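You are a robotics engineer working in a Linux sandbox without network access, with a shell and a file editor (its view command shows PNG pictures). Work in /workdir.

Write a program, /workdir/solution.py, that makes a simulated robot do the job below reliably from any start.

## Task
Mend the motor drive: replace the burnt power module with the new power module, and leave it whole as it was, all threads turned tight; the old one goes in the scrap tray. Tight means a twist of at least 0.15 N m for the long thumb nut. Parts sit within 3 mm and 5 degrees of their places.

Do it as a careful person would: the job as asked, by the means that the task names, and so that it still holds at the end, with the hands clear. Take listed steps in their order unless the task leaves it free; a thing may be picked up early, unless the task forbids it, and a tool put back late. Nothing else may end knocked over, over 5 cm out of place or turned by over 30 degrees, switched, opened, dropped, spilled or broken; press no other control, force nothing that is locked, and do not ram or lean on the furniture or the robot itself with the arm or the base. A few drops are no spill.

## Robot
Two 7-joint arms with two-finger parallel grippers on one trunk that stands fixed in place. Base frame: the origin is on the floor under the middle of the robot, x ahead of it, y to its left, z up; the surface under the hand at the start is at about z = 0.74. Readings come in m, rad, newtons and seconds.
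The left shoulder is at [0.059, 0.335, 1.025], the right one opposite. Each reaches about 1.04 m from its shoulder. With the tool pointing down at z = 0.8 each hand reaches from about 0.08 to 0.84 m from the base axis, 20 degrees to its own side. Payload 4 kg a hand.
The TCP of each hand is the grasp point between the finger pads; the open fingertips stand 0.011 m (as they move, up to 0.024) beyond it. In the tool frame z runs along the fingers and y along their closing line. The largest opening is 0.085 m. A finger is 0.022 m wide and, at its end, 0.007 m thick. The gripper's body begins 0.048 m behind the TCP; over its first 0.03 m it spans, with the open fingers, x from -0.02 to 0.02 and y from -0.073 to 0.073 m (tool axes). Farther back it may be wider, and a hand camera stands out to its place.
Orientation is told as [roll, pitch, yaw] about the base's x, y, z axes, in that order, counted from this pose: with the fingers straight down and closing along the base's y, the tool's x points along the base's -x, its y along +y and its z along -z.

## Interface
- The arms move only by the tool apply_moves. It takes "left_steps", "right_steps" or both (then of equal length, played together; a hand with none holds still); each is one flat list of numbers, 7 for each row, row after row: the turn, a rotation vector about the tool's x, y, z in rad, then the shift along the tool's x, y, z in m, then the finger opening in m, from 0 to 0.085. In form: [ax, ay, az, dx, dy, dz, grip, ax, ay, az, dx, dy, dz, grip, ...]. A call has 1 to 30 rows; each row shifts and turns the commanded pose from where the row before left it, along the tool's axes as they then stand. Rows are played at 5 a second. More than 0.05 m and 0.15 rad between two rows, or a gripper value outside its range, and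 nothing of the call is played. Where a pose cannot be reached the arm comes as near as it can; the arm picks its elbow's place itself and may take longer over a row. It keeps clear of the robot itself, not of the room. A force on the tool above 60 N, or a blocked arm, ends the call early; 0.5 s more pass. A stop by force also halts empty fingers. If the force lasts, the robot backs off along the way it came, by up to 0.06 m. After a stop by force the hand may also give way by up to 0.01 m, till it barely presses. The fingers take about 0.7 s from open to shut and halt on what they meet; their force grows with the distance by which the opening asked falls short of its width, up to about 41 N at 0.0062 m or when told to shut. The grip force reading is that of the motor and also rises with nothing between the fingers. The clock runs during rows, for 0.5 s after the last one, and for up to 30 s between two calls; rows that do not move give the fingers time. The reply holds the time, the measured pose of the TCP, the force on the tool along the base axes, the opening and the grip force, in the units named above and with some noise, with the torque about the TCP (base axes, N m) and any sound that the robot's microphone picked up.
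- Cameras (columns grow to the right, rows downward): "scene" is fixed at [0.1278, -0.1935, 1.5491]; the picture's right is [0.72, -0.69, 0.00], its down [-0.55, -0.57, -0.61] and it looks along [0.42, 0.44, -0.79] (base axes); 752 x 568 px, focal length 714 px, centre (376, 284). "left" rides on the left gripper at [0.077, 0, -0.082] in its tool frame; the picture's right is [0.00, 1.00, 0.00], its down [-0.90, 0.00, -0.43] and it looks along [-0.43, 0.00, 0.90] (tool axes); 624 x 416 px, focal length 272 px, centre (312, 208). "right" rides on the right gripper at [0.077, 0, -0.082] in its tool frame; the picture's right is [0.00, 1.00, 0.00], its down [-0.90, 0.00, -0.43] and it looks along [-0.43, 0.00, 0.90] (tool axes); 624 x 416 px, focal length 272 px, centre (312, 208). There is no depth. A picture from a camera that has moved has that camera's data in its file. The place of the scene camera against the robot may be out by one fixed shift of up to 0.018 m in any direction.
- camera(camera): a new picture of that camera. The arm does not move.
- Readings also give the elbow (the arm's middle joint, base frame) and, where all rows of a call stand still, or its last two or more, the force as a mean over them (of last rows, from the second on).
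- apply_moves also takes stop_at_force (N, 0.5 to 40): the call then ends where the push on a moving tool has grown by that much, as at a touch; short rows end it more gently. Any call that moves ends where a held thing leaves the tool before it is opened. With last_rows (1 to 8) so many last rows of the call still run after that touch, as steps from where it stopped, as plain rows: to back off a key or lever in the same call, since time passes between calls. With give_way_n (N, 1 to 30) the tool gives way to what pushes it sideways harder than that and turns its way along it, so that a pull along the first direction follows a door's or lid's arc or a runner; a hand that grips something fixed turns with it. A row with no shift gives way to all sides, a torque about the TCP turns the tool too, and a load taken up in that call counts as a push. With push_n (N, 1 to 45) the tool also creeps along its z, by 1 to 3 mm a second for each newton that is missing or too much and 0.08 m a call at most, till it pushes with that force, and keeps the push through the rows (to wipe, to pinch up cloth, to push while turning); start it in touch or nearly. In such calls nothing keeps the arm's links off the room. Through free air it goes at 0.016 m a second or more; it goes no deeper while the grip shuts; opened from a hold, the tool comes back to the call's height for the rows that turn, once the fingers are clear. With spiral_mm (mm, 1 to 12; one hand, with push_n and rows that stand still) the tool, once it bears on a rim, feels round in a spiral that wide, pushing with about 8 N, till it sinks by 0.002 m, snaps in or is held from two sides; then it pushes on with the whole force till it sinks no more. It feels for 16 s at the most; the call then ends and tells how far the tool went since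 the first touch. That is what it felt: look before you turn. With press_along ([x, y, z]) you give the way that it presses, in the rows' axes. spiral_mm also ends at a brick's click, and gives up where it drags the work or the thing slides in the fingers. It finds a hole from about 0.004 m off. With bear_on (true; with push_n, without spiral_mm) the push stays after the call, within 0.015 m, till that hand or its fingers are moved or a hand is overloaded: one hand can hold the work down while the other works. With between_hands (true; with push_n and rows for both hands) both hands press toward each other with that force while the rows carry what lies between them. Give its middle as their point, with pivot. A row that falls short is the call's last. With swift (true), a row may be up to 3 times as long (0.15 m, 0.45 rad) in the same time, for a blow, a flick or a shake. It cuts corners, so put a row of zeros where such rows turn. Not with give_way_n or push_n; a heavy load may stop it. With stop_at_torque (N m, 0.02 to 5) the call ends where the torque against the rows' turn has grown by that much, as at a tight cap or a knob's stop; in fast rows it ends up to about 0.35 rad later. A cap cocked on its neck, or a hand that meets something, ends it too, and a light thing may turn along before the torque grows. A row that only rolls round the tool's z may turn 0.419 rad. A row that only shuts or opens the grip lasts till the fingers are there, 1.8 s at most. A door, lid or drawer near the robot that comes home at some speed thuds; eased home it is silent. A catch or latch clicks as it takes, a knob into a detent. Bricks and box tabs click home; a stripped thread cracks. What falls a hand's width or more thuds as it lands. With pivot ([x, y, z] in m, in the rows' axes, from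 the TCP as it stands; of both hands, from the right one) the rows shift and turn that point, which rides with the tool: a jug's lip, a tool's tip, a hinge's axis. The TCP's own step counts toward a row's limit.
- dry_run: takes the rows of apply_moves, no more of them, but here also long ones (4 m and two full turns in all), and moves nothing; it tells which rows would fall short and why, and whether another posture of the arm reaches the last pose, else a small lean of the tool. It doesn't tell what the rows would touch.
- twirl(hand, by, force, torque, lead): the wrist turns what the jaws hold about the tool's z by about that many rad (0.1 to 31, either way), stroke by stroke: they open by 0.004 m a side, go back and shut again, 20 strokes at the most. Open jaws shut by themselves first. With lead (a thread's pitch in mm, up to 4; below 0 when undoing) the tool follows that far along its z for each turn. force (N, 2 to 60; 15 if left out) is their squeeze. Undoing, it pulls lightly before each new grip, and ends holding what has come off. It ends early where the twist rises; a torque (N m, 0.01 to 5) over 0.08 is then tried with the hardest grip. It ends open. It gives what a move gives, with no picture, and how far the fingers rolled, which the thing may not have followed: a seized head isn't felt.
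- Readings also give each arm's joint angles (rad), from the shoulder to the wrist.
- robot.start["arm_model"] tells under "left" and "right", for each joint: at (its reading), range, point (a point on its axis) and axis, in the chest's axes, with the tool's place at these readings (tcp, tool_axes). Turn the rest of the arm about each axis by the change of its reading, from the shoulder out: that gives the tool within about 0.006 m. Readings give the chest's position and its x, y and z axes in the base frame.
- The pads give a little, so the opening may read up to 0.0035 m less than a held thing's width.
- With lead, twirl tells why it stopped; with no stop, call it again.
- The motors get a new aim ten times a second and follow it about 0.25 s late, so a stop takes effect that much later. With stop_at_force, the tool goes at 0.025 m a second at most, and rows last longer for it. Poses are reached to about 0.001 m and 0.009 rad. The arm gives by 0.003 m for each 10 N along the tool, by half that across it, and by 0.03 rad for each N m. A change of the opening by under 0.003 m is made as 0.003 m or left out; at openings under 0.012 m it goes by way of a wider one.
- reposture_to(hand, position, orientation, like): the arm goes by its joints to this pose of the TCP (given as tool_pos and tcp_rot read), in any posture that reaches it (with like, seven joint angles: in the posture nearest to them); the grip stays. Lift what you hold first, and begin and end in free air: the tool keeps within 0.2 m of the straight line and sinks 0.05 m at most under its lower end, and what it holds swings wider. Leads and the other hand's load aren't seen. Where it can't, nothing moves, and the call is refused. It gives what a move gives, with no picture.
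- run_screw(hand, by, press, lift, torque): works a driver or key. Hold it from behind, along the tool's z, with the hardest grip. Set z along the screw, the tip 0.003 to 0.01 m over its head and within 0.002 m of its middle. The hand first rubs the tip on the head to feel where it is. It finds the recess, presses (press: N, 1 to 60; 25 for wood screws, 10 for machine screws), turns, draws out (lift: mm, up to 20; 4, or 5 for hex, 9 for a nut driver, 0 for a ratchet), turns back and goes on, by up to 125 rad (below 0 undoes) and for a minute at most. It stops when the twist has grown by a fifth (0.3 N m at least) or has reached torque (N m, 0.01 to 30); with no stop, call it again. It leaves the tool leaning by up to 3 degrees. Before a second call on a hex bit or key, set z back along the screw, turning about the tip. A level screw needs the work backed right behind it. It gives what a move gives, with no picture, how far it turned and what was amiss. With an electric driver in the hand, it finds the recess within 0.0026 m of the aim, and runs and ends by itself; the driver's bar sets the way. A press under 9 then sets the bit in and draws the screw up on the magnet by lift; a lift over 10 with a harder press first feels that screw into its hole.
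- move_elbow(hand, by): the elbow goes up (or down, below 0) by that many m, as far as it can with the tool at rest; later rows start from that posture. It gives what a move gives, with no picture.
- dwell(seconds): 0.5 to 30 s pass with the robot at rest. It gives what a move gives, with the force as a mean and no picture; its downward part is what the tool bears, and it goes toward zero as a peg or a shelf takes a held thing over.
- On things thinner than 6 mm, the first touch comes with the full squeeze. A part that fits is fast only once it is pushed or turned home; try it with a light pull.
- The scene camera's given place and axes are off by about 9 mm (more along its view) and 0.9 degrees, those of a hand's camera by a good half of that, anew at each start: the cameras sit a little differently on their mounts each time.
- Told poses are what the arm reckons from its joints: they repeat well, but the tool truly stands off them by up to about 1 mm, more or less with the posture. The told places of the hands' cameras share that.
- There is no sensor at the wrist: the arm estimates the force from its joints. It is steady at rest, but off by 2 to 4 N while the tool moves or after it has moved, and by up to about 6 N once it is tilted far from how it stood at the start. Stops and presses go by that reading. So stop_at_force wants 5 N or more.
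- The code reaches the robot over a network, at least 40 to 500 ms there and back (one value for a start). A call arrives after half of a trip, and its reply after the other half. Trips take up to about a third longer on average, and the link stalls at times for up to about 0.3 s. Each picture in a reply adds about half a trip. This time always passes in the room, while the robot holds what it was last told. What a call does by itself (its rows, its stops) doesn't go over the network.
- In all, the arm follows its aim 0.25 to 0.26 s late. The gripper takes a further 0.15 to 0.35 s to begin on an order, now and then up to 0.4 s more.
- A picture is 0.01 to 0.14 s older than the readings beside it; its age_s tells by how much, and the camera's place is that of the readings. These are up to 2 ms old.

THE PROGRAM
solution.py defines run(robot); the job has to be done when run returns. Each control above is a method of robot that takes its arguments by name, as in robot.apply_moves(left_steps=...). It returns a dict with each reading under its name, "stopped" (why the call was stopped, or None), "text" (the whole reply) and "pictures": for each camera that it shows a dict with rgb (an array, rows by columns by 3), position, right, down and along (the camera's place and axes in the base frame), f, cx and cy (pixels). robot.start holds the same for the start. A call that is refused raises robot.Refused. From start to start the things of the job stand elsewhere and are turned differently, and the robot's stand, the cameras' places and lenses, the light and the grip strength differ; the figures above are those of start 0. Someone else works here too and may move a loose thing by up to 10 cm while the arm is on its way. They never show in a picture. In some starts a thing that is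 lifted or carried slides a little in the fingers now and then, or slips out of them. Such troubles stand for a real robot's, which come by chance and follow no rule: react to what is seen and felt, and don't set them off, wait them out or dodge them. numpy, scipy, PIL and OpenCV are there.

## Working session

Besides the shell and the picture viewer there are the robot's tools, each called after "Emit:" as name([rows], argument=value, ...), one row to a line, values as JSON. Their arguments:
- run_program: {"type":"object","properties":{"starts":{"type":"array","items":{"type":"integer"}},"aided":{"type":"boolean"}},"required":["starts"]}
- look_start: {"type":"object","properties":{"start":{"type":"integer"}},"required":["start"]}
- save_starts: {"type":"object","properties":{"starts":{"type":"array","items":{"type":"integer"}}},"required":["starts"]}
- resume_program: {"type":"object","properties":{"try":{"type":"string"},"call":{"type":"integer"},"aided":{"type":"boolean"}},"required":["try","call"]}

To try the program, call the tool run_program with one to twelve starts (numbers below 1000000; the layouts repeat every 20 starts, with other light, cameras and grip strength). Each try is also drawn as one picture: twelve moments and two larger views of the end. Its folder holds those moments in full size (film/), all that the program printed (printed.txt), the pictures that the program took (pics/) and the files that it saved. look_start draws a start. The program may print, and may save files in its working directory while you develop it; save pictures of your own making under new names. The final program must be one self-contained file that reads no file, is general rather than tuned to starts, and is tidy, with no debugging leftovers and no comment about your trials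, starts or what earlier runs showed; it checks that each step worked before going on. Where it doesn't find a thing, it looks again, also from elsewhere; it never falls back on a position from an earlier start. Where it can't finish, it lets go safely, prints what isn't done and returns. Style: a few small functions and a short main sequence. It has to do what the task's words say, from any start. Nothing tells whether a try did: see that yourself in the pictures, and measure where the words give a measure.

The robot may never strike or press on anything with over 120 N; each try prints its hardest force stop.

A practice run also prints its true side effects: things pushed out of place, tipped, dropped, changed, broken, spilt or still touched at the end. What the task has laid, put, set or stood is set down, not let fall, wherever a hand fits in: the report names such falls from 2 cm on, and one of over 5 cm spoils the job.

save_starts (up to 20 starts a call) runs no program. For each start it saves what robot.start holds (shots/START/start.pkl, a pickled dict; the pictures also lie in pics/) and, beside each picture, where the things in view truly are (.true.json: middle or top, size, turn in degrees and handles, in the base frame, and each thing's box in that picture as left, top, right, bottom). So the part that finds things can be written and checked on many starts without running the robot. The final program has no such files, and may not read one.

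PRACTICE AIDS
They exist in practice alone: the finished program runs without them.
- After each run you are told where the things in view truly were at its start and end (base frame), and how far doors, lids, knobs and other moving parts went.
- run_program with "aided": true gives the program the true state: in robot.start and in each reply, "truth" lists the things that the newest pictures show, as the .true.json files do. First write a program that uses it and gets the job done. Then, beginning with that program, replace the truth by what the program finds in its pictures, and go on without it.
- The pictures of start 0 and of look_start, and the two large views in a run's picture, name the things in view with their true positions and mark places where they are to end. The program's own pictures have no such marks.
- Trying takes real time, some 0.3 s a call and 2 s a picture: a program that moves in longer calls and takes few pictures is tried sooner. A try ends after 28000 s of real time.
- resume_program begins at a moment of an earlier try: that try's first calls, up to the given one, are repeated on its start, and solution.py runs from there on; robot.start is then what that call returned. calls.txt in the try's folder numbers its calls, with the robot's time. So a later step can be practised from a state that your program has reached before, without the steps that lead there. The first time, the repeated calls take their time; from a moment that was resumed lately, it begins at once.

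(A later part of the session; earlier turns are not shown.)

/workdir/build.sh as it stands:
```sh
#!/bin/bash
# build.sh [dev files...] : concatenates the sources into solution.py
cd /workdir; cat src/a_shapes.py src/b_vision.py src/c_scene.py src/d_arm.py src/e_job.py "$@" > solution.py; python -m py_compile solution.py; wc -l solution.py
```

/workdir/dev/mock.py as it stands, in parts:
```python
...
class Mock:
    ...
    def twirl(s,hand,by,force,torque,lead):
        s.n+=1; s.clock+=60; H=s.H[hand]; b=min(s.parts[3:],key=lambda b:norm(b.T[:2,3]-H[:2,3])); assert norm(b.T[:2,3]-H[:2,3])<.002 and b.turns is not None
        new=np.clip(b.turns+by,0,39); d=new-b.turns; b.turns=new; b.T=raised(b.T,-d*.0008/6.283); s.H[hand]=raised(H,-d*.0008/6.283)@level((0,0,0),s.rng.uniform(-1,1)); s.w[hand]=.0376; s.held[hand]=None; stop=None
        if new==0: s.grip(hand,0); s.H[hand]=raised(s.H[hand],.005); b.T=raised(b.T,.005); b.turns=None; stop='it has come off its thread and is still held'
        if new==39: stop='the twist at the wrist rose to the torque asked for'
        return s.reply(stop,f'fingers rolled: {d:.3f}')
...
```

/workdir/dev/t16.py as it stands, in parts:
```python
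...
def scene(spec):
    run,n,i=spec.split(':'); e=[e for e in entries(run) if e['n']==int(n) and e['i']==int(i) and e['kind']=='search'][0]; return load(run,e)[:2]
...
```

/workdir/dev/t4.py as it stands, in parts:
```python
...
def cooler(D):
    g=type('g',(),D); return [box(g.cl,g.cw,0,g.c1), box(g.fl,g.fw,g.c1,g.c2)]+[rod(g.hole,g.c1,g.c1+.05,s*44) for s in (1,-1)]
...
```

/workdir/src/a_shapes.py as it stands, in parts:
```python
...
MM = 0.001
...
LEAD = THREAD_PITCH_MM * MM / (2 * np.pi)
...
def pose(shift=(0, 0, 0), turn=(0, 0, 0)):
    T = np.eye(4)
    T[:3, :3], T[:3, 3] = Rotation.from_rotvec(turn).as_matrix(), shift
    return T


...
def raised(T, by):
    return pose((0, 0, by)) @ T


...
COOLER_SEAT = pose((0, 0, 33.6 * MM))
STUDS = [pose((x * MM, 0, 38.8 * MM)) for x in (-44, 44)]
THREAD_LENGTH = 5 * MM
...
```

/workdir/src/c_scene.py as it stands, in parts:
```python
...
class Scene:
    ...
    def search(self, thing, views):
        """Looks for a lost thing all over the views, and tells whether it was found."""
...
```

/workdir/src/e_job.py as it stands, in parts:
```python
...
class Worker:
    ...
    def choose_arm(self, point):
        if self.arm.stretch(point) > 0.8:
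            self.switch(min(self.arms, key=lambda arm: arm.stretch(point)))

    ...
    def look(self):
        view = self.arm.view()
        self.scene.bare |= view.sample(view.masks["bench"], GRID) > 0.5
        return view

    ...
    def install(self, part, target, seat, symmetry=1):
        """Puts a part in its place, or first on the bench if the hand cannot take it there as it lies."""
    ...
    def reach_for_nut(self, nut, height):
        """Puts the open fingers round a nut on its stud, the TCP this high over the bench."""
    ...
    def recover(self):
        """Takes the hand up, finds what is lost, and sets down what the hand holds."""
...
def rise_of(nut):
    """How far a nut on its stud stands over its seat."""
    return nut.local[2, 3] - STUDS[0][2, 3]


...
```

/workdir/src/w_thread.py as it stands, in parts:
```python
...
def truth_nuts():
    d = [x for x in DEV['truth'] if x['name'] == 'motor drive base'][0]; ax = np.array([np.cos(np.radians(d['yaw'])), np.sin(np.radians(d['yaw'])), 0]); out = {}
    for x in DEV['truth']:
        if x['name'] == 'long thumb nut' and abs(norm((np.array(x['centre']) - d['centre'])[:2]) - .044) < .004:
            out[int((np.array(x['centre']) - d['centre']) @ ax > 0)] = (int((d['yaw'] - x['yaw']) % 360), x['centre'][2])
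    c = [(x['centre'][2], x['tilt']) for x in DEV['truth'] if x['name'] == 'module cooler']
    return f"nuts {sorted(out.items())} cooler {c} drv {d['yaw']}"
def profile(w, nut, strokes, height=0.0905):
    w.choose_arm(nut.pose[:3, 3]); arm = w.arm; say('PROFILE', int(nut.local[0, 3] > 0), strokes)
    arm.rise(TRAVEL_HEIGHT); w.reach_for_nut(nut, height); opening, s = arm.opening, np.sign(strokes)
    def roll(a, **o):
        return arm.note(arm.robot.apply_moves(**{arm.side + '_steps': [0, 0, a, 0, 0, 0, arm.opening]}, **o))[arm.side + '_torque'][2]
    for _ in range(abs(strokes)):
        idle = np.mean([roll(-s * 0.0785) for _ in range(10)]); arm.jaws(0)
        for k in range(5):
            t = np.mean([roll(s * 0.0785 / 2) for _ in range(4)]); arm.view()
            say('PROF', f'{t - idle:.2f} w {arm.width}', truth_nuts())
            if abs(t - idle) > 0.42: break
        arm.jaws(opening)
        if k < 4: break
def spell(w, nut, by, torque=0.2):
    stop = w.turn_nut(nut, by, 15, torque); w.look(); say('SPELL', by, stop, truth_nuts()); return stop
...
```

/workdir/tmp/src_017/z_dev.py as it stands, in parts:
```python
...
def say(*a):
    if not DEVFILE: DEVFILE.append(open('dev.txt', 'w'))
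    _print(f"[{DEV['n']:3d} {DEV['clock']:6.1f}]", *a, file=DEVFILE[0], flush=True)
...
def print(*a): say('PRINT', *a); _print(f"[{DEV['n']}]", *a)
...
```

Emit:
run_program(starts=[85,89,91,77,72], aided=true)

```text
start 85: the program ran to its end; ended at 1141 s after 496 calls; force stops 0; side effects: none; picture: runs/019_start85/film.png
truly, at the start (base frame, m): motor drive base middle [0.61, -0.017, 0.764], turned -113.0 degrees; new power module middle [0.481, -0.153, 0.749], turned -103.0 degrees; module cooler middle [0.61, -0.017, 0.788], turned -113.0 degrees; long thumb nut middle [0.627, 0.023, 0.796], turned -113.0 degrees; long thumb nut middle [0.593, -0.058, 0.796], turned -113.0 degrees; burnt power module middle [0.61, -0.017, 0.764], turned -113.0 degrees; scrap top [0.557, 0.231, 0.744], turned -89.0 degrees; scrap tray middle [0.557, 0.231, 0.754], turned -89.0 degrees; radio module middle [0.531, 0.425, 0.749], turned -90.0 degrees; clip-in fan middle [0.601, 0.415, 0.749], turned -90.0 degrees; four-pole plug middle [0.526, 0.485, 0.751], turned -90.0 degrees; three-pole plug middle [0.591, 0.485, 0.751], turned -90.0 degrees; yellow patch lead middle [0.463, -0.362, 0.743]; stub antenna middle [0.646, 0.507, 0.772], turned 90.0 degrees; yellow patch plug middle [0.572, -0.338, 0.746], turned -90.0 degrees; motor drive leaflet middle [0.886, 0.089, 0.873], turned -78.0 degrees
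truly, at the end (base frame, m): motor drive base middle [0.586, 0.01, 0.764], turned -165.0 degrees; new power module middle [0.481, -0.153, 0.749], turned -103.0 degrees; module cooler middle [0.39, 0.11, 0.754], turned 55.0 degrees; long thumb nut middle [0.628, 0.022, 0.796], turned -99.0 degrees; long thumb nut middle [0.429, -0.05, 0.757], turned 21.0 degrees; burnt power module middle [0.586, 0.01, 0.764], turned -165.0 degrees; scrap top [0.557, 0.231, 0.744], turned -89.0 degrees; red patch lead middle [0.463, -0.466, 0.743]; four-pole plug middle [0.526, 0.485, 0.751], turned -90.0 degrees; radio module middle [0.531, 0.425, 0.749], turned -90.0 degrees; yellow patch lead middle [0.463, -0.362, 0.743]; red patch plug middle [0.572, -0.49, 0.746], turned -90.0 degrees; red patch plug middle [0.572, -0.442, 0.746], turned -90.0 degrees; green patch plug middle [0.573, -0.544, 0.746], turned -90.0 degrees; three-pole plug middle [0.591, 0.485, 0.751], turned -90.0 degrees; yellow patch plug middle [0.572, -0.386, 0.746], turned -90.0 degrees
[496] Not done: scrap the burnt module.
[496] Not done: put in the new module.
[496] Not done: put back the cooler and tighten its nuts.

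start 89: the program ran to its end; ended at 797 s after 607 calls; force stops 0; side effects: none; picture: runs/019_start89/film.png
truly, at the start (base frame, m): motor drive base middle [0.612, 0.071, 0.764], turned -122.0 degrees; new power module middle [0.486, -0.085, 0.749], turned -84.0 degrees; module cooler middle [0.612, 0.071, 0.788], turned -122.0 degrees; long thumb nut middle [0.635, 0.108, 0.796], turned -122.0 degrees; long thumb nut middle [0.588, 0.034, 0.796], turned -122.0 degrees; burnt power module middle [0.612, 0.071, 0.764], turned -122.0 degrees; scrap top [0.424, 0.088, 0.744], turned -101.0 degrees; yellow patch plug middle [0.572, -0.238, 0.746], turned -90.0 degrees; yellow patch lead middle [0.463, -0.262, 0.743]; yellow patch plug middle [0.572, -0.286, 0.746], turned -90.0 degrees; scrap tray middle [0.424, 0.088, 0.754], turned -101.0 degrees; red patch plug middle [0.572, -0.342, 0.746], turned -90.0 degrees; red patch lead middle [0.463, -0.366, 0.743]; red patch plug middle [0.572, -0.39, 0.746], turned -90.0 degrees; green patch plug middle [0.573, -0.444, 0.746], turned -90.0 degrees; radio module middle [0.531, 0.525, 0.749], turned -90.0 degrees
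truly, at the end (base frame, m): motor drive base middle [0.612, 0.071, 0.764], turned -122.0 degrees; new power module middle [0.486, -0.085, 0.749], turned -84.0 degrees; module cooler middle [0.611, 0.071, 0.788], turned -122.0 degrees; long thumb nut middle [0.635, 0.108, 0.796], turned -122.0 degrees; long thumb nut middle [0.588, 0.034, 0.796], turned -122.0 degrees; burnt power module middle [0.612, 0.071, 0.764], turned -122.0 degrees; scrap top [0.424, 0.088, 0.744], turned -101.0 degrees; radio module middle [0.531, 0.525, 0.749], turned -90.0 degrees; red patch lead middle [0.463, -0.366, 0.743]; green patch plug middle [0.573, -0.444, 0.746], turned -90.0 degrees; red patch plug middle [0.572, -0.39, 0.746], turned -90.0 degrees; clip-in fan middle [0.601, 0.515, 0.749], turned -90.0 degrees; red patch plug middle [0.572, -0.342, 0.746], turned -90.0 degrees; yellow patch lead middle [0.463, -0.262, 0.743]; yellow patch plug middle [0.572, -0.286, 0.746], turned -90.0 degrees; yellow patch plug middle [0.572, -0.238, 0.746], turned -90.0 degrees
[607] Not done: scrap the burnt module.
[607] Not done: put in the new module.
[607] Not done: put back the cooler and tighten its nuts.

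start 91: the program ran to its end; ended at 822 s after 481 calls; force stops 0; side effects: none; picture: runs/019_start91/film.png
truly, at the start (base frame, m): motor drive base middle [0.399, 0.015, 0.764], turned -95.0 degrees; new power module middle [0.502, -0.195, 0.749], turned -80.0 degrees; module cooler middle [0.399, 0.015, 0.788], turned -95.0 degrees; long thumb nut middle [0.403, 0.059, 0.796], turned -95.0 degrees; long thumb nut middle [0.396, -0.029, 0.796], turned -95.0 degrees; burnt power module middle [0.399, 0.015, 0.764], turned -95.0 degrees; scrap top [0.438, 0.229, 0.744], turned -119.0 degrees; scrap tray middle [0.438, 0.229, 0.754], turned -119.0 degrees; yellow patch plug middle [0.522, -0.338, 0.746], turned -90.0 degrees; yellow patch plug middle [0.522, -0.386, 0.746], turned -90.0 degrees; yellow patch lead middle [0.413, -0.362, 0.743]; radio module middle [0.481, 0.425, 0.749], turned -90.0 degrees; clip-in fan middle [0.551, 0.415, 0.749], turned -90.0 degrees; red patch plug middle [0.522, -0.442, 0.746], turned -90.0 degrees; four-pole plug middle [0.476, 0.485, 0.751], turned -90.0 degrees; three-pole plug middle [0.541, 0.485, 0.751], turned -90.0 degrees
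truly, at the end (base frame, m): motor drive base middle [0.382, 0.02, 0.764], turned -120.0 degrees; new power module middle [0.502, -0.195, 0.749], turned -80.0 degrees; module cooler middle [0.382, 0.02, 0.788], turned -120.0 degrees; long thumb nut middle [0.404, 0.058, 0.796], turned -120.0 degrees; long thumb nut middle [0.52, -0.03, 0.757], turned -59.0 degrees; burnt power module middle [0.382, 0.02, 0.764], turned -120.0 degrees; scrap top [0.438, 0.229, 0.744], turned -119.0 degrees; four-pole plug middle [0.476, 0.485, 0.751], turned -90.0 degrees; red patch lead middle [0.413, -0.466, 0.743]; radio module middle [0.481, 0.425, 0.749], turned -90.0 degrees; red patch plug middle [0.522, -0.49, 0.746], turned -90.0 degrees; red patch plug middle [0.522, -0.442, 0.746], turned -90.0 degrees; three-pole plug middle [0.541, 0.485, 0.751], turned -90.0 degrees; green patch plug middle [0.523, -0.544, 0.746], turned -90.0 degrees; yellow patch lead middle [0.413, -0.362, 0.743]; yellow patch plug middle [0.522, -0.386, 0.746], turned -90.0 degrees
[481] Not done: scrap the burnt module.
[481] Not done: put in the new module.
[481] Not done: put back the cooler and tighten its nuts.

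start 77: the program ran to its end; ended at 905 s after 728 calls; force stops 0; side effects: none; picture: runs/019_start77/film.png
truly, at the start (base frame, m): motor drive base middle [0.458, 0.035, 0.764], turned -115.0 degrees; new power module middle [0.518, -0.112, 0.749], turned -57.0 degrees; module cooler middle [0.458, 0.035, 0.788], turned -115.0 degrees; long thumb nut middle [0.477, 0.075, 0.796], turned -115.0 degrees; long thumb nut middle [0.44, -0.005, 0.796], turned -115.0 degrees; burnt power module middle [0.458, 0.035, 0.764], turned -115.0 degrees; scrap top [0.559, 0.248, 0.744], turned -66.0 degrees; scrap tray middle [0.559, 0.248, 0.754], turned -66.0 degrees; radio module middle [0.581, 0.425, 0.749], turned -90.0 degrees; clip-in fan middle [0.651, 0.415, 0.749], turned -90.0 degrees; four-pole plug middle [0.576, 0.485, 0.751], turned -90.0 degrees; yellow patch lead middle [0.513, -0.362, 0.743]; three-pole plug middle [0.641, 0.485, 0.751], turned -90.0 degrees; yellow patch plug middle [0.622, -0.338, 0.746], turned -90.0 degrees; stub antenna middle [0.696, 0.507, 0.772], turned 90.0 degrees
truly, at the end (base frame, m): motor drive base middle [0.45, 0.038, 0.764], turned -136.0 degrees; new power module middle [0.518, -0.112, 0.749], turned -57.0 degrees; module cooler middle [0.45, 0.039, 0.788], turned -135.0 degrees; long thumb nut middle [0.482, 0.069, 0.796], turned -136.0 degrees; long thumb nut middle [0.419, 0.008, 0.796], turned -136.0 degrees; burnt power module middle [0.45, 0.039, 0.764], turned -136.0 degrees; red patch lead middle [0.513, -0.466, 0.743]; yellow patch lead middle [0.513, -0.362, 0.743]; radio module middle [0.581, 0.425, 0.749], turned -90.0 degrees; red patch plug middle [0.622, -0.49,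 0.746], turned -90.0 degrees; red patch plug middle [0.622, -0.442, 0.746], turned -90.0 degrees; green patch plug middle [0.623, -0.544, 0.746], turned -90.0 degrees; yellow patch plug middle [0.622, -0.386, 0.746], turned -90.0 degrees; clip-in fan middle [0.651, 0.415, 0.749], turned -90.0 degrees; yellow patch plug middle [0.622, -0.338, 0.746], turned -90.0 degrees; scrap tray middle [0.559, 0.248, 0.754], turned -66.0 degrees
[728] Not done: scrap the burnt module.
[728] Not done: put in the new module.
[728] Not done: put back the cooler and tighten its nuts.

start 72: the program ran to its end; ended at 1806 s after 843 calls; force stops 0; side effects: none; picture: runs/019_start72/film.png
truly, at the start (base frame, m): motor drive base middle [0.501, 0.121, 0.764], turned -103.0 degrees; new power module middle [0.56, -0.036, 0.749], turned -76.0 degrees; module cooler middle [0.501, 0.121, 0.788], turned -103.0 degrees; long thumb nut middle [0.511, 0.164, 0.796], turned -103.0 degrees; long thumb nut middle [0.491, 0.079, 0.796], turned -103.0 degrees; scrap top [0.699, 0.251, 0.744], turned -69.0 degrees; scrap tray middle [0.699, 0.251, 0.754], turned -69.0 degrees; radio module middle [0.631, 0.475, 0.749], turned -90.0 degrees; four-pole plug middle [0.626, 0.535, 0.751], turned -90.0 degrees; clip-in fan middle [0.701, 0.465, 0.749], turned -90.0 degrees
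truly, at the end (base frame, m): motor drive base middle [0.5, 0.123, 0.764], turned -106.0 degrees; module cooler middle [0.5, 0.123, 0.788], turned -106.0 degrees; long thumb nut middle [0.512, 0.166, 0.797], turned 54.0 degrees; long thumb nut middle [0.488, 0.081, 0.796], turned -165.0 degrees; burnt power module middle [0.699, 0.252, 0.753], turned -69.0 degrees; scrap top [0.699, 0.251, 0.744], turned -69.0 degrees; red patch lead middle [0.563, -0.416, 0.743]; four-pole plug middle [0.626, 0.535, 0.751], turned -90.0 degrees; radio module middle [0.631, 0.475, 0.749], turned -90.0 degrees; yellow patch lead middle [0.563, -0.312, 0.743]; three-pole plug middle [0.691, 0.535, 0.751], turned -90.0 degrees; clip-in fan middle [0.701, 0.465, 0.749], turned -90.0 degrees; node chassis middle [0.65, 0.66, 0.761], turned -90.0 degrees; yellow patch plug middle [0.672, -0.288, 0.746], turned -90.0 degrees; stub antenna middle [0.746, 0.557, 0.772], turned 90.0 degrees; brass thumb nut middle [0.745, 0.595, 0.755], turned 90.0 degrees
```

```bash
cd /workdir && cat > dev/prof.py <<'E'
import sys,re
for s in sys.argv[1:]:
    print('==',s); k=None
    for l in open(f'/workdir/runs/{s}/dev.txt'):
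        if 'PROFILE' in l: k=int(l.split()[-2]); print('\n ',l.strip(),end=': ')
        elif 'PROF' in l:
            t=l.split('PROF ')[1].split(); n=dict(eval(l.split('nuts ')[1].split(' cooler')[0])); a=n.get(k,(999,))[0]
            print(f"{a if a<180 else a-360}:{t[0]}",end=' ')
        elif re.search('SPELL|JOB|\] ON',l): print('\n ',l.strip()[:200],end='')
    print()
E
python dev/prof.py 019_start85 019_start89 019_start91 019_start77 019_start72
```

```text
== 019_start85

  [167  694.2] ON nuts [(0, (293, 0.801))] cooler [(0.754, 0)] drv -113.0
  [178  763.7] SPELL 14  nuts [(0, (15, 0.8))] cooler [(0.754, 0)] drv -113.0
  [182  834.8] SPELL 14  nuts [(0, (96, 0.798))] cooler [(0.754, 0)] drv -113.0
  [186  890.6] SPELL 14 the twist at the wrist rose to the torque asked for nuts [(0, (294, 0.796))] cooler [(0.754, 0)] drv -118.0
  [186  890.6] PROFILE 0 2: -66:0.34 -66:0.45 
  [217  918.1] PROFILE 0 -3: -75:-0.16 -84:-0.21 -94:-0.11 -102:-0.04 -112:-0.08 -121:-0.01 -130:-0.05 -139:-0.02 -148:0.13 -157:0.14 -166:0.02 -175:0.03 176:0.06 167:0.10 158:-0.00 
  [337 1010.7] PROFILE 0 4: 166:-0.02 175:0.03 -176:0.08 -167:0.12 -158:0.20 -149:-0.01 -140:0.02 -131:-0.14 -122:-0.01 -113:0.03 -104:0.02 -95:0.04 -86:0.06 -77:0.14 -69:0.13 -66:0.27 -66:0.37 -66:0.37 -66:0.33 -66:0.24 
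== 019_start89

  [ 57  176.3] PROFILE 0 -3: 0:-0.09 0:-0.02 -4:-0.17 -12:-0.18 -22:-0.09 -31:-0.03 -40:-0.07 -49:-0.06 -58:0.07 -67:0.01 -76:-0.00 -85:0.02 -94:-0.07 -103:-0.11 -112:0.03 
  [176  315.4] PROFILE 0 5: -103:0.09 -94:0.07 -85:0.03 -76:0.09 -67:0.09 -58:0.01 -49:-0.01 -40:-0.04 -31:-0.02 -22:0.01 -13:0.11 -5:0.10 0:0.23 0:0.34 0:0.29 0:0.07 0:-0.07 0:0.10 0:0.28 0:0.23 0:0.07 0:-0.09 0:0.12 0:0.34 0:0.24 
  [370  528.5] PROFILE 1 -3: 0:-0.14 0:-0.10 -4:-0.21 -13:-0.25 -22:-0.24 -31:-0.07 -40:-0.04 -49:-0.03 -57:0.02 -67:0.04 -76:-0.14 -85:-0.10 -94:-0.06 -103:-0.06 -112:-0.03 
  [490  661.4] PROFILE 1 5: -103:0.03 -94:0.04 -85:-0.02 -76:-0.02 -67:0.03 -58:-0.02 -49:-0.01 -40:-0.07 -31:0.01 -22:0.00 -14:0.08 -5:0.17 0:0.31 0:0.44 
== 019_start91

  [ 91  435.9] PROFILE 0 -4: -9:-0.27 -18:0.00 -27:0.07 -36:0.07 -45:0.13 -54:-0.12 -63:-0.03 -71:-0.11 -80:-0.01 -90:-0.10 -98:0.03 -107:-0.10 -116:-0.08 -125:0.04 -134:-0.04 -143:-0.07 -152:-0.13 -161:-0.03 -170:-0.03 -179:-0.02 
  [248  592.0] PROFILE 0 6: -170:0.05 -161:0.05 -152:-0.01 -143:-0.11 -134:-0.11 -126:-0.00 -116:-0.01 -107:0.08 -98:0.02 -90:-0.00 -81:0.06 -72:0.05 -63:-0.00 -54:-0.11 -45:-0.03 -36:0.04 -27:0.05 -18:-0.01 -9:0.19 0:0.35 0:0.21 0:0.02 1:0.26 0:0.30 1:0.26 0:0.37 0:0.40 0:0.25 0:0.14 0:0.04 
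== 019_start77

  [ 64  189.6] PROFILE 0 2: 0:0.11 0:-0.01 0:0.22 1:0.44 
  [104  244.2] PROFILE 0 -3: -8:-0.12 -18:-0.12 -27:-0.11 -35:-0.08 -45:-0.04 -53:0.02 -63:0.08 -72:-0.02 -80:0.02 -89:0.10 -98:-0.09 -107:-0.09 -116:-0.08 -125:-0.08 -134:-0.06 
  [224  368.7] PROFILE 1 -3: -9:-0.31 -18:-0.25 -27:-0.17 -36:-0.08 -45:-0.03 -54:-0.06 -63:-0.03 -72:-0.05 -81:-0.12 -90:-0.08 -99:0.01 -108:0.02 -117:0.07 -126:0.03 -135:-0.01 
  [344  494.4] PROFILE 0 2: -126:0.03 -116:0.12 -107:0.15 -99:0.11 -89:0.08 -80:0.01 -71:0.06 -62:0.11 -53:0.09 -44:0.04 
  [427  582.1] PROFILE 1 2: -127:-0.02 -118:0.01 -109:0.06 -100:0.07 -91:0.02 -82:0.03 -73:0.01 -64:-0.01 -55:0.06 -46:0.06 
  [510  669.1] PROFILE 0 1: -35:0.03 -26:0.02 -17:0.11 -8:0.18 0:0.27 
  [556  718.5] PROFILE 1 1: -37:0.06 -28:-0.00 -19:0.05 -10:0.17 -1:0.20 
  [602  767.6] PROFILE 0 2: 0:0.07 0:-0.02 0:0.19 0:0.38 0:0.39 0:0.25 0:0.11 0:0.01 0:0.35 0:0.41 
  [685  854.7] PROFILE 1 2: 0:0.20 0:0.10 0:0.39 0:0.43 
== 019_start72

  [413 1395.5] JOB nuts [(0, (184, 0.797)), (1, (65, 0.796))] cooler [(0.788, 0)] drv -103.0
  [413 1395.5] PROFILE 0 3: -175:0.21 -176:0.10 -176:0.01 -169:0.30 -160:0.18 -159:0.31 -159:0.29 -159:0.26 -159:0.03 -159:0.05 -159:0.50 
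  [512 1490.7] PROFILE 1 -2: 64:-0.25 62:-0.26 62:-0.15 61:-0.15 61:0.00 61:-0.16 60:-0.35 60:-0.29 59:-0.19 59:0.00 
  [595 1568.5] PROFILE 0 6: -159:0.33 -159:0.33 -159:0.10 -159:-0.04 -159:0.01 -159:0.35 -159:0.16 -159:0.10 -159:-0.10 -159:0.11 -160:0.43 
  [695 1662.1] PROFILE 1 3: 58:0.15 58:-0.01 58:-0.06 58:-0.08 59:0.39 59:0.30 59:0.13 59:0.04 59:-0.01 60:0.36 60:0.44 
  [795 1756.1] PROFILE 0 1: -160:0.41 -160:0.26 -160:0.15 -160:-0.01 -160:0.03 /workdir/dev/prof.py:9: SyntaxWarning: invalid escape sequence '\]'
  elif re.search('SPELL|JOB|\] ON',l): print('\n ',l.strip()[:200],end='')
```

```bash
cd /workdir; for r in 019_start85 018_start72 018_start73 018_start74 018_start76; do echo == $r; grep -E " twirl |STEP (install|tighten|run_down)" runs/$r/dev.txt | sed -e "s/{'by': //" -e "s/'force'.*} / /" -e 's/F \[.*q \[[^]]*\]//' -e 's/  */ /g' | cut -c1-170; done
```

```text
== 019_start85
[ 73 264.6] twirl left -16.0, [0.6272, 0.0225, 0.8288] [0.016, -0.009, -1.683] fingers rolled: -16.005 / strokes: 6
[ 76 335.8] twirl left -16.0, [0.6275, 0.0229, 0.8292] [-0.004, 0.0, -0.637] fingers rolled: -13.614 / strokes: 5
[ 79 387.6] twirl left -16.0, [0.6279, 0.0231, 0.8336] [-0.01, -0.007, -0.642] it has come off its thread and is still held fingers rolled: -9.425 / strokes: 4
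[101 477.6] twirl left -16.0, [0.5926, -0.058, 0.8283] [-0.002, -0.007, -0.749] fingers rolled: -13.788 / strokes: 5
[104 547.1] twirl left -16.0, [0.5919, -0.0576, 0.8281] [-0.003, 0.0, -0.752] fingers rolled: -12.566 / strokes: 5
[107 615.2] twirl left -16.0, [0.5929, -0.0587, 0.8346] [-0.005, -0.007, -0.754] it has come off its thread and is still held fingers rolled: -12.566 / strokes: 5
[140 663.9] STEP install ['thumb nut', 'motor drive']
[177 763.7] twirl left 14.0, [0.6283, 0.0235, 0.8273] [0.007, 0.014, -0.262] fingers rolled: 13.998 / strokes: 6
[181 834.8] twirl left 14.0, [0.6275, 0.0238, 0.8278] [0.0, -0.007, 1.442] fingers rolled: 13.998 / strokes: 6
[185 890.6] twirl left 14.0, [0.6281, 0.0237, 0.8278] [0.005, 0.0, 1.845] the twist at the wrist rose to the torque asked for fingers rolled: 9.564 / strokes: 6
== 018_start72
[ 73 255.9] twirl left -16.0, [0.5105, 0.165, 0.828] [-0.005, -0.005, 0.11] fingers rolled: -14.486 / strokes: 5
[ 76 326.4] twirl left -16.0, [0.5092, 0.1654, 0.8287] [-0.002, 0.011, 0.112] fingers rolled: -12.566 / strokes: 5
[ 79 393.4] twirl left -16.0, [0.5093, 0.1651, 0.8336] [0.003, 0.005, 0.11] it has come off its thread and is still held fingers rolled: -12.566 / strokes: 5
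[101 486.7] twirl left -16.0, [0.4898, 0.0797, 0.8288] [0.002, 0.004, -0.054] fingers rolled: -14.312 / strokes: 5
[104 556.6] twirl left -16.0, [0.4884, 0.0794, 0.8288] [0.003, 0.003, -0.059] fingers rolled: -12.566 / strokes: 5
[107 623.9] twirl left -16.0, [0.4882, 0.0798, 0.8336] [0.0, 0.0, -0.059] it has come off its thread and is still held fingers rolled: -12.566 / strokes: 5
[140 671.0] STEP install ['burnt power module', 'scrap tray']
[161 697.7] STEP install ['new power module', 'motor drive']
[187 728.0] STEP install ['cooler', 'motor drive']
[210 757.3] STEP install ['thumb nut', 'motor drive']
[236 788.3] STEP run_down ['thumb nut']
[246 862.2] twirl left 16.0, [0.5081, 0.1658, 0.8284] [0.0, -0.002, -0.761] fingers rolled: 14.661 / strokes: 6
[249 935.1] twirl left 16.0, [0.5082, 0.1654, 0.8278] [0.004, -0.014, -0.77] fingers rolled: 15.708 / strokes: 6
[251 936.3] STEP install ['thumb nut', 'motor drive']
[275 971.1] STEP run_down ['thumb nut']
[285 1044.4] twirl left 16.0, [0.4877, 0.0798, 0.8286] [0.002, 0.012, -0.937] fingers rolled: 14.835 / strokes: 6
[288 1117.5] twirl left 16.0, [0.4877, 0.0798, 0.8296] [-0.014, -0.002, -0.952] fingers rolled: 15.708 / strokes: 6
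[290 1118.6] STEP tighten ['thumb nut']
[300 1184.6] twirl left 14.0, [0.4873, 0.0789, 0.8286] [-0.005, -0.003, 1.628] the twist at the wrist rose to the torque asked for fingers rolled: 8.779 / strokes: 6
[319 1205.3] STEP tighten ['thumb nut']
[330 1269.1] twirl left 14.0, [0.5078, 0.1646, 0.8295] [-0.009, -0.003, 2.02] the twist at the wrist rose to the torque asked for fingers rolled: 5.463 / strokes: 7
[356 1297.3] STEP tighten ['thumb nut']
== 018_start73
[ 67 241.0] twirl right -16.0, [0.5362, 0.0172, 0.8295] [0.009, -0.014, 0.717] fingers rolled: -14.835 / strokes: 6
[ 70 310.5] twirl right -16.0, [0.5366, 0.0178, 0.8289] [-0.002, -0.007, 0.719] fingers rolled: -12.566 / strokes: 5
[ 73 378.4] twirl right -16.0, [0.5365, 0.0176, 0.8345] [0.006, -0.002, 0.716] it has come off its thread and is still held fingers rolled: -12.566 / strokes: 5
[ 94 475.1] twirl right -16.0, [0.5405, -0.0696, 0.829] [-0.005, -0.008, 0.719] fingers rolled: -14.835 / strokes: 6
[ 97 545.1] twirl right -16.0, [0.5403, -0.0701, 0.8283] [0.002, -0.009, 0.716] fingers rolled: -12.566 / strokes: 5
[100 613.4] twirl right -16.0, [0.5404, -0.0703, 0.8334] [0.004, -0.003, 0.714] it has come off its thread and is still held fingers rolled: -12.566 / strokes: 5
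[131 660.2] STEP install ['burnt power module', 'scrap tray']
[152 682.9] STEP install ['new power module', 'motor drive']
[173 705.2] STEP install ['cooler', 'motor drive']
[194 730.2] STEP install ['thumb nut', 'motor drive']
[221 759.5] STEP run_down ['thumb nut']
[231 829.2] twirl left 16.0, [0.5362, 0.0173, 0.8278] [0.007, -0.007, -0.846] fingers rolled: 15.01 / strokes: 6
[234 902.0] twirl left 16.0, [0.5358, 0.0175, 0.8286] [0.009, -0.011, -0.857] fingers rolled: 15.708 / strokes: 6
[236 903.0] STEP install ['thumb nut', 'motor drive']
[260 935.9] STEP run_down ['thumb nut']
[270 1010.2] twirl right 16.0, [0.5398, -0.0703, 0.8257] [-0.01, -0.009, 1.307] fingers rolled: 16.005 / strokes: 6
[273 1071.8] twirl right 16.0, [0.5395, -0.0701, 0.8273] [0.005, -0.005, 0.251] fingers rolled: 13.614 / strokes: 5
[275 1072.7] STEP tighten ['thumb nut']
[286 1134.1] twirl right 14.0, [0.5398, -0.0715, 0.8284] [0.0, -0.007, 1.491] the twist at the wrist rose to the torque asked for fingers rolled: 10.402 / strokes: 5
[303 1154.2] STEP tighten ['thumb nut']
[314 1196.7] twirl right 14.0, [0.5359, 0.0168, 0.8285] [-0.007, -0.004, -2.894] the twist at the wrist rose to the torque asked for fingers rolled: 5.253 / strokes: 4
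[344 1237.2] twirl right 14.0, [0.5363, 0.0171, 0.8252] [0.005, 0.003, 2.314] the twist at the wrist rose to the torque asked for fingers rolled: 1.239 / strokes: 3
[367 1260.8] STEP tighten ['thumb nut']
== 018_start74
[ 74 273.8] twirl right -16.0, [0.4664, 0.1344, 0.8313] [-0.007, -0.005, 0.916] fingers rolled: -14.486 / strokes: 6
[ 77 343.9] twirl right -16.0, [0.4661, 0.1342, 0.8295] [0.0, -0.007, 0.907] fingers rolled: -12.566 / strokes: 5
[ 80 413.8] twirl right -16.0, [0.4666, 0.134, 0.83] [0.0, 0.002, 0.902] fingers rolled: -12.566 / strokes: 5
[ 83 434.6] twirl right -16.0, [0.4658, 0.133, 0.8327] [0.002, 0.0, 0.896] it has come off its thread and is still held fingers rolled: -3.142 / strokes: 2
[104 533.1] twirl right -16.0, [0.5135, 0.0599, 0.8304] [0.002, -0.01, 0.754] fingers rolled: -14.312 / strokes: 6
[107 604.4] twirl right -16.0, [0.514, 0.0605, 0.8296] [-0.004, -0.007, 0.745] fingers rolled: -12.566 / strokes: 5
[110 672.0] twirl right -16.0, [0.5133, 0.0595, 0.8341] [0.0, -0.002, 0.74] it has come off its thread and is still held fingers rolled: -12.566 / strokes: 5
[142 714.2] STEP install ['burnt power module', 'scrap tray']
[164 751.4] STEP install ['new power module', 'motor drive']
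[186 793.7] STEP install ['new power module', 'motor drive']
[210 830.1] STEP install ['cooler', 'motor drive']
[231 864.4] STEP install ['cooler', 'motor drive']
[249 910.9] STEP install ['cooler', 'motor drive']
[274 959.1] STEP install ['thumb nut', 'motor drive']
[319 1018.0] STEP install ['thumb nut', 'motor drive']
[344 1051.3] STEP run_down ['thumb nut']
[354 1125.4] twirl left 16.0, [0.5143, 0.0596, 0.8282] [0.002, 0.009, -0.833] fingers rolled: 15.533 / strokes: 6
[357 1197.8] twirl left 16.0, [0.5144, 0.0601, 0.8277] [-0.007, 0.012, -0.847] fingers rolled: 15.708 / strokes: 6
[359 1199.1] STEP install ['thumb nut', 'motor drive']
[380 1230.3] STEP run_down ['thumb nut']
[390 1306.7] twirl left 16.0, [0.4664, 0.1333, 0.828] [0.007, 0.007, -0.997] fingers rolled: 15.708 / strokes: 6
[393 1367.9] twirl left 16.0, [0.4662, 0.1339, 0.8272] [-0.002, -0.002, -1.004] fingers rolled: 12.566 / strokes: 5
[395 1369.2] STEP tighten ['thumb nut']
[405 1443.8] twirl left 14.0, [0.4661, 0.1342, 0.8288] [0.007, -0.002, 0.503] the twist at the wrist rose to the torque asked for fingers rolled: 11.694 / strokes: 6
[426 1470.5] STEP tighten ['thumb nut']
[437 1528.2] twirl left 14.0, [0.5143, 0.0606, 0.8285] [0.004, -0.007, 0.342] the twist at the wrist rose to the torque asked for fingers rolled: 4.922 / strokes: 6
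[459 1556.1] STEP tighten ['thumb nut']
== 018_start76
[ 67 236.9] twirl right -16.0, [0.4374, -0.0593, 0.8298] [0.009, 0.007, 1.229] fingers rolled: -14.835 / strokes: 6
[ 70 306.4] twirl right -16.0, [0.4373, -0.0591, 0.8289] [-0.005, 0.0, 1.051] fingers rolled: -12.392 / strokes: 5
[ 73 373.2] twirl right -16.0, [0.4367, -0.0598, 0.8338] [-0.004, -0.003, 1.054] it has come off its thread and is still held fingers rolled: -12.566 / strokes: 5
[ 94 459.9] twirl right -16.0, [0.4823, -0.1347, 0.8289] [-0.008, 0.002, 0.888] fingers rolled: -14.486 / strokes: 5
[ 97 530.4] twirl right -16.0, [0.4822, -0.1348, 0.8288] [-0.005, -0.005, 0.887] fingers rolled: -12.566 / strokes: 5
[100 598.4] twirl right -16.0, [0.482, -0.1349, 0.8352] [-0.009, 0.005, 0.88] it has come off its thread and is still held fingers rolled: -12.566 / strokes: 5
[132 634.5] STEP install ['burnt power module', 'scrap tray']
[153 658.3] STEP install ['new power module', 'motor drive']
[185 691.8] STEP install ['cooler', 'motor drive']
[205 725.0] STEP install ['thumb nut', 'motor drive']
[226 746.5] STEP run_down ['thumb nut']
[236 819.5] twirl right 16.0, [0.4374, -0.0592, 0.8281] [0.0, 0.0, 1.803] fingers rolled: 16.005 / strokes: 6
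[239 881.0] twirl right 16.0, [0.4376, -0.0593, 0.8279] [-0.005, 0.003, 0.065] fingers rolled: 14.312 / strokes: 6
[241 881.9] STEP install ['thumb nut', 'motor drive']
[264 908.7] STEP run_down ['thumb nut']
[274 981.6] twirl right 16.0, [0.4821, -0.1352, 0.8284] [-0.009, -0.003, -0.161] fingers rolled: 14.835 / strokes: 6
[277 1055.2] twirl right 16.0, [0.4819, -0.135, 0.8282] [-0.012, -0.012, -0.171] fingers rolled: 15.708 / strokes: 6
[279 1056.2] STEP tighten ['thumb nut']
[289 1123.3] twirl right 14.0, [0.4822, -0.1356, 0.8278] [-0.002, -0.004, 2.662] the twist at the wrist rose to the torque asked for fingers rolled: 9.477 / strokes: 6
[311 1142.9] STEP tighten ['thumb nut']
[322 1188.7] twirl right 14.0, [0.4374, -0.06, 0.8287] [-0.002, 0.0, -3.046] the twist at the wrist rose to the torque asked for fingers rolled: 5.079 / strokes: 4
[343 1210.0] STEP tighten ['thumb nut']
```

```bash
cd /workdir && python - <<'E'
s=open('/workdir/src/w_thread.py').read()
s=s[:s.index('def spell(')]
s=s.replace("say('PROF', f'{t - idle:.2f} w {arm.width}', truth_nuts())","say('PROF', f'{t - idle:.2f} w {arm.width}', truth_nuts(), 'TOTAL', total(nut))")
s+='''
TOT = {}
def rel(nut):
    return eval(truth_nuts().split('nuts ')[1].split(' cooler')[0].replace('[', 'dict([').replace(']', '])'))[int(nut.local[0, 3] > 0)][0]
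def total(nut, rolled=0.0):
    y0, t = TOT[id(nut)]; t += np.degrees(rolled); t += (rel(nut) - y0 - t + 180) % 360 - 180; TOT[id(nut)] = (y0, t); return round(t)
def again(w, f, *a):
    for _ in range(4):
        try: return f(*a)
        except Mishap as m: say('MISHAP', m); w.recover()
def spell(w, nut, by, torque=0.2):
    w.choose_arm(nut.pose[:3, 3]); w.reach_for_nut(nut, 0.087 + max(by, 0) * LEAD); rolled, stop = w.arm.twirl(by, 15, torque); w.look()
    say('SPELL', w.scene.nuts.index(nut), round(by, 1), stop[:20], 'TOTAL', total(nut, rolled), truth_nuts())
    nut.local = raised(nut.local, max(0, 4.8 * MM - np.radians(total(nut)) * LEAD) - rise_of(nut)); return stop
def turn_to(w, nut, goal):
    for _ in range(6):
        left = goal - TOT[id(nut)][1]
        if left < 20 or 'torque' in again(w, spell, w, nut, min(16, np.radians(left))): return
def put_on(w, nut, k):
    while nut.carrier is not w.scene.drive:
        again(w, w.install, nut, w.scene.drive, raised(STUDS[k], THREAD_LENGTH), 4)
    TOT[id(nut)] = (rel(nut), 0.0); say('ON', truth_nuts())
def off(w, *parts):
    for part in parts:
        while part.carrier: again(w, w.set_aside, part)
def job_to_cooler(w):
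    while not (w.scene.cooler.carrier is w.scene.drive and w.scene.new.carrier is w.scene.drive): again(w, next_step, w)
def work(w):
    sc = w.scene; a, b = sc.nuts; p = sc.drive.pose[:2, 3]; at = lambda x, y: norm(p - (x, y)) < 0.01
    w.recover()
    def prof(*seq):
        for nut, n in seq: again(w, profile, w, nut, n)
    if at(.61, -.017):
        job_to_cooler(w); put_on(w, a, 0); put_on(w, b, 1); turn_to(w, b, 1750); turn_to(w, a, 2600); prof((a, 1)); turn_to(w, b, 2600); prof((b, 2), (b, -2), (b, 3), (a, -2), (a, 3))
    elif at(.612, .071):
        off(w, a, b, sc.cooler); put_on(w, a, 0); put_on(w, b, 1); turn_to(w, b, 2600); turn_to(w, a, 2600)
    elif at(.399, .015):
        job_to_cooler(w); put_on(w, a, 0); put_on(w, b, 1); turn_to(w, a, 2070); turn_to(w, b, 2070); prof((b, 1), (a, 1), (b, 1), (a, 1), (b, 2), (a, 2), (b, -2), (a, -2))
    elif at(.458, .035):
        job_to_cooler(w); put_on(w, a, 0); put_on(w, b, 1); turn_to(w, a, 1750); turn_to(w, b, 2050); prof((b, 7), (b, -4))
    elif at(.501, .121):
        off(w, a, b, sc.cooler); w.install(sc.cooler, sc.drive, COOLER_SEAT); put_on(w, a, 0); put_on(w, b, 1); turn_to(w, a, 1750); turn_to(w, b, 2050); prof((b, 7), (b, -2))
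    elif at(.586, -.013):
        off(w, a, b); put_on(w, a, 0); put_on(w, b, 1); turn_to(w, a, 1750); turn_to(w, b, 2050); prof((b, 7), (b, -2))
    else:
        job_to_cooler(w); put_on(w, b, 1); turn_to(w, b, 2050); prof((b, 7)); put_on(w, a, 0); turn_to(w, a, 2600); prof((a, 2))
'''
open('/workdir/src/w_thread.py','w').write(s)
E
cat > dev/prof.py <<'E'
import sys,re
for s in sys.argv[1:]:
    print('==',s,end='')
    for l in open(f'/workdir/runs/{s}/dev.txt'):
        if 'PROFILE' in l: print('\n ',l.strip(),end=': ')
        elif 'PROF' in l: print(f"{l.split()[-1]}:{l.split('PROF ')[1].split()[0]}",end=' ')
        elif re.search('SPELL|MISHAP|Error',l): print('\n ',l.strip()[:200].replace(', (1,',' (1,'),end='')
    print()
E
./build.sh src/z_dev.py src/w_thread.py; export OMP_NUM_THREADS=1; M=mockA timeout 500 python dev/mock.py 18 > tmp/mA.txt 2>&1; tail -n 5 tmp/mA.txt | cut -c1-300; python dev/prof.py mockA | cut -c1-200
```

```text
1310 solution.py
[542] Not done: scrap the burnt module.
[542] Not done: put in the new module.
[542] Not done: put back the cooler and tighten its nuts.
motor dr [0.586, -0.013, 0.764] y-154 t0 | scrap tr [0.576, 0.16, 0.742] y-96 t0 | new powe [0.399, -0.155, 0.749] y-100 t0 | burnt po [0.586, -0.013, 0.764] y-154 t0 | module c [0.586, -0.013, 0.787] y-154 t0 | long thu [0.626, 0.006, 0.797] y26 t0 | long thu [0.546, -0.032, 0.797] y154 t0 [np.floa
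== mockA
  [170  570.6] SPELL 0 16  TOTAL 1080 nuts [(0, (180, 0.799)) (1, (187, 0.801))] cooler [(0.787, 0)] drv -154
  [174  631.0] SPELL 0 11.7  TOTAL 1800 nuts [(0, (180, 0.797)) (1, (187, 0.801))] cooler [(0.787, 0)] drv -154
  [185  695.0] SPELL 1 16  TOTAL 1080 nuts [(0, (180, 0.797)) (1, (187, 0.799))] cooler [(0.787, 0)] drv -154
  [189  755.4] SPELL 1 16  TOTAL 2160 nuts [(0, (180, 0.797)) (1, (187, 0.797))] cooler [(0.787, 0)] drv -154
  [189  755.4] PROFILE 1 7: 2169:0.00 2178:0.00 2187:0.00 2196:0.00 2205:0.00 2214:0.00 2223:0.00 2232:0.00 2241:0.00 2250:0.00 2259:0.00 2268:0.00 2277:0.00 2286:0.00 2295:0.00 2304:0.00 2313:0.00 23
  [457  804.4] PROFILE 1 -2: 2466:0.00 2457:0.00 2448:0.00 2439:0.00 2430:0.00 2421:0.00 2412:0.00 2403:0.00 2394:0.00 2385:0.00 
```

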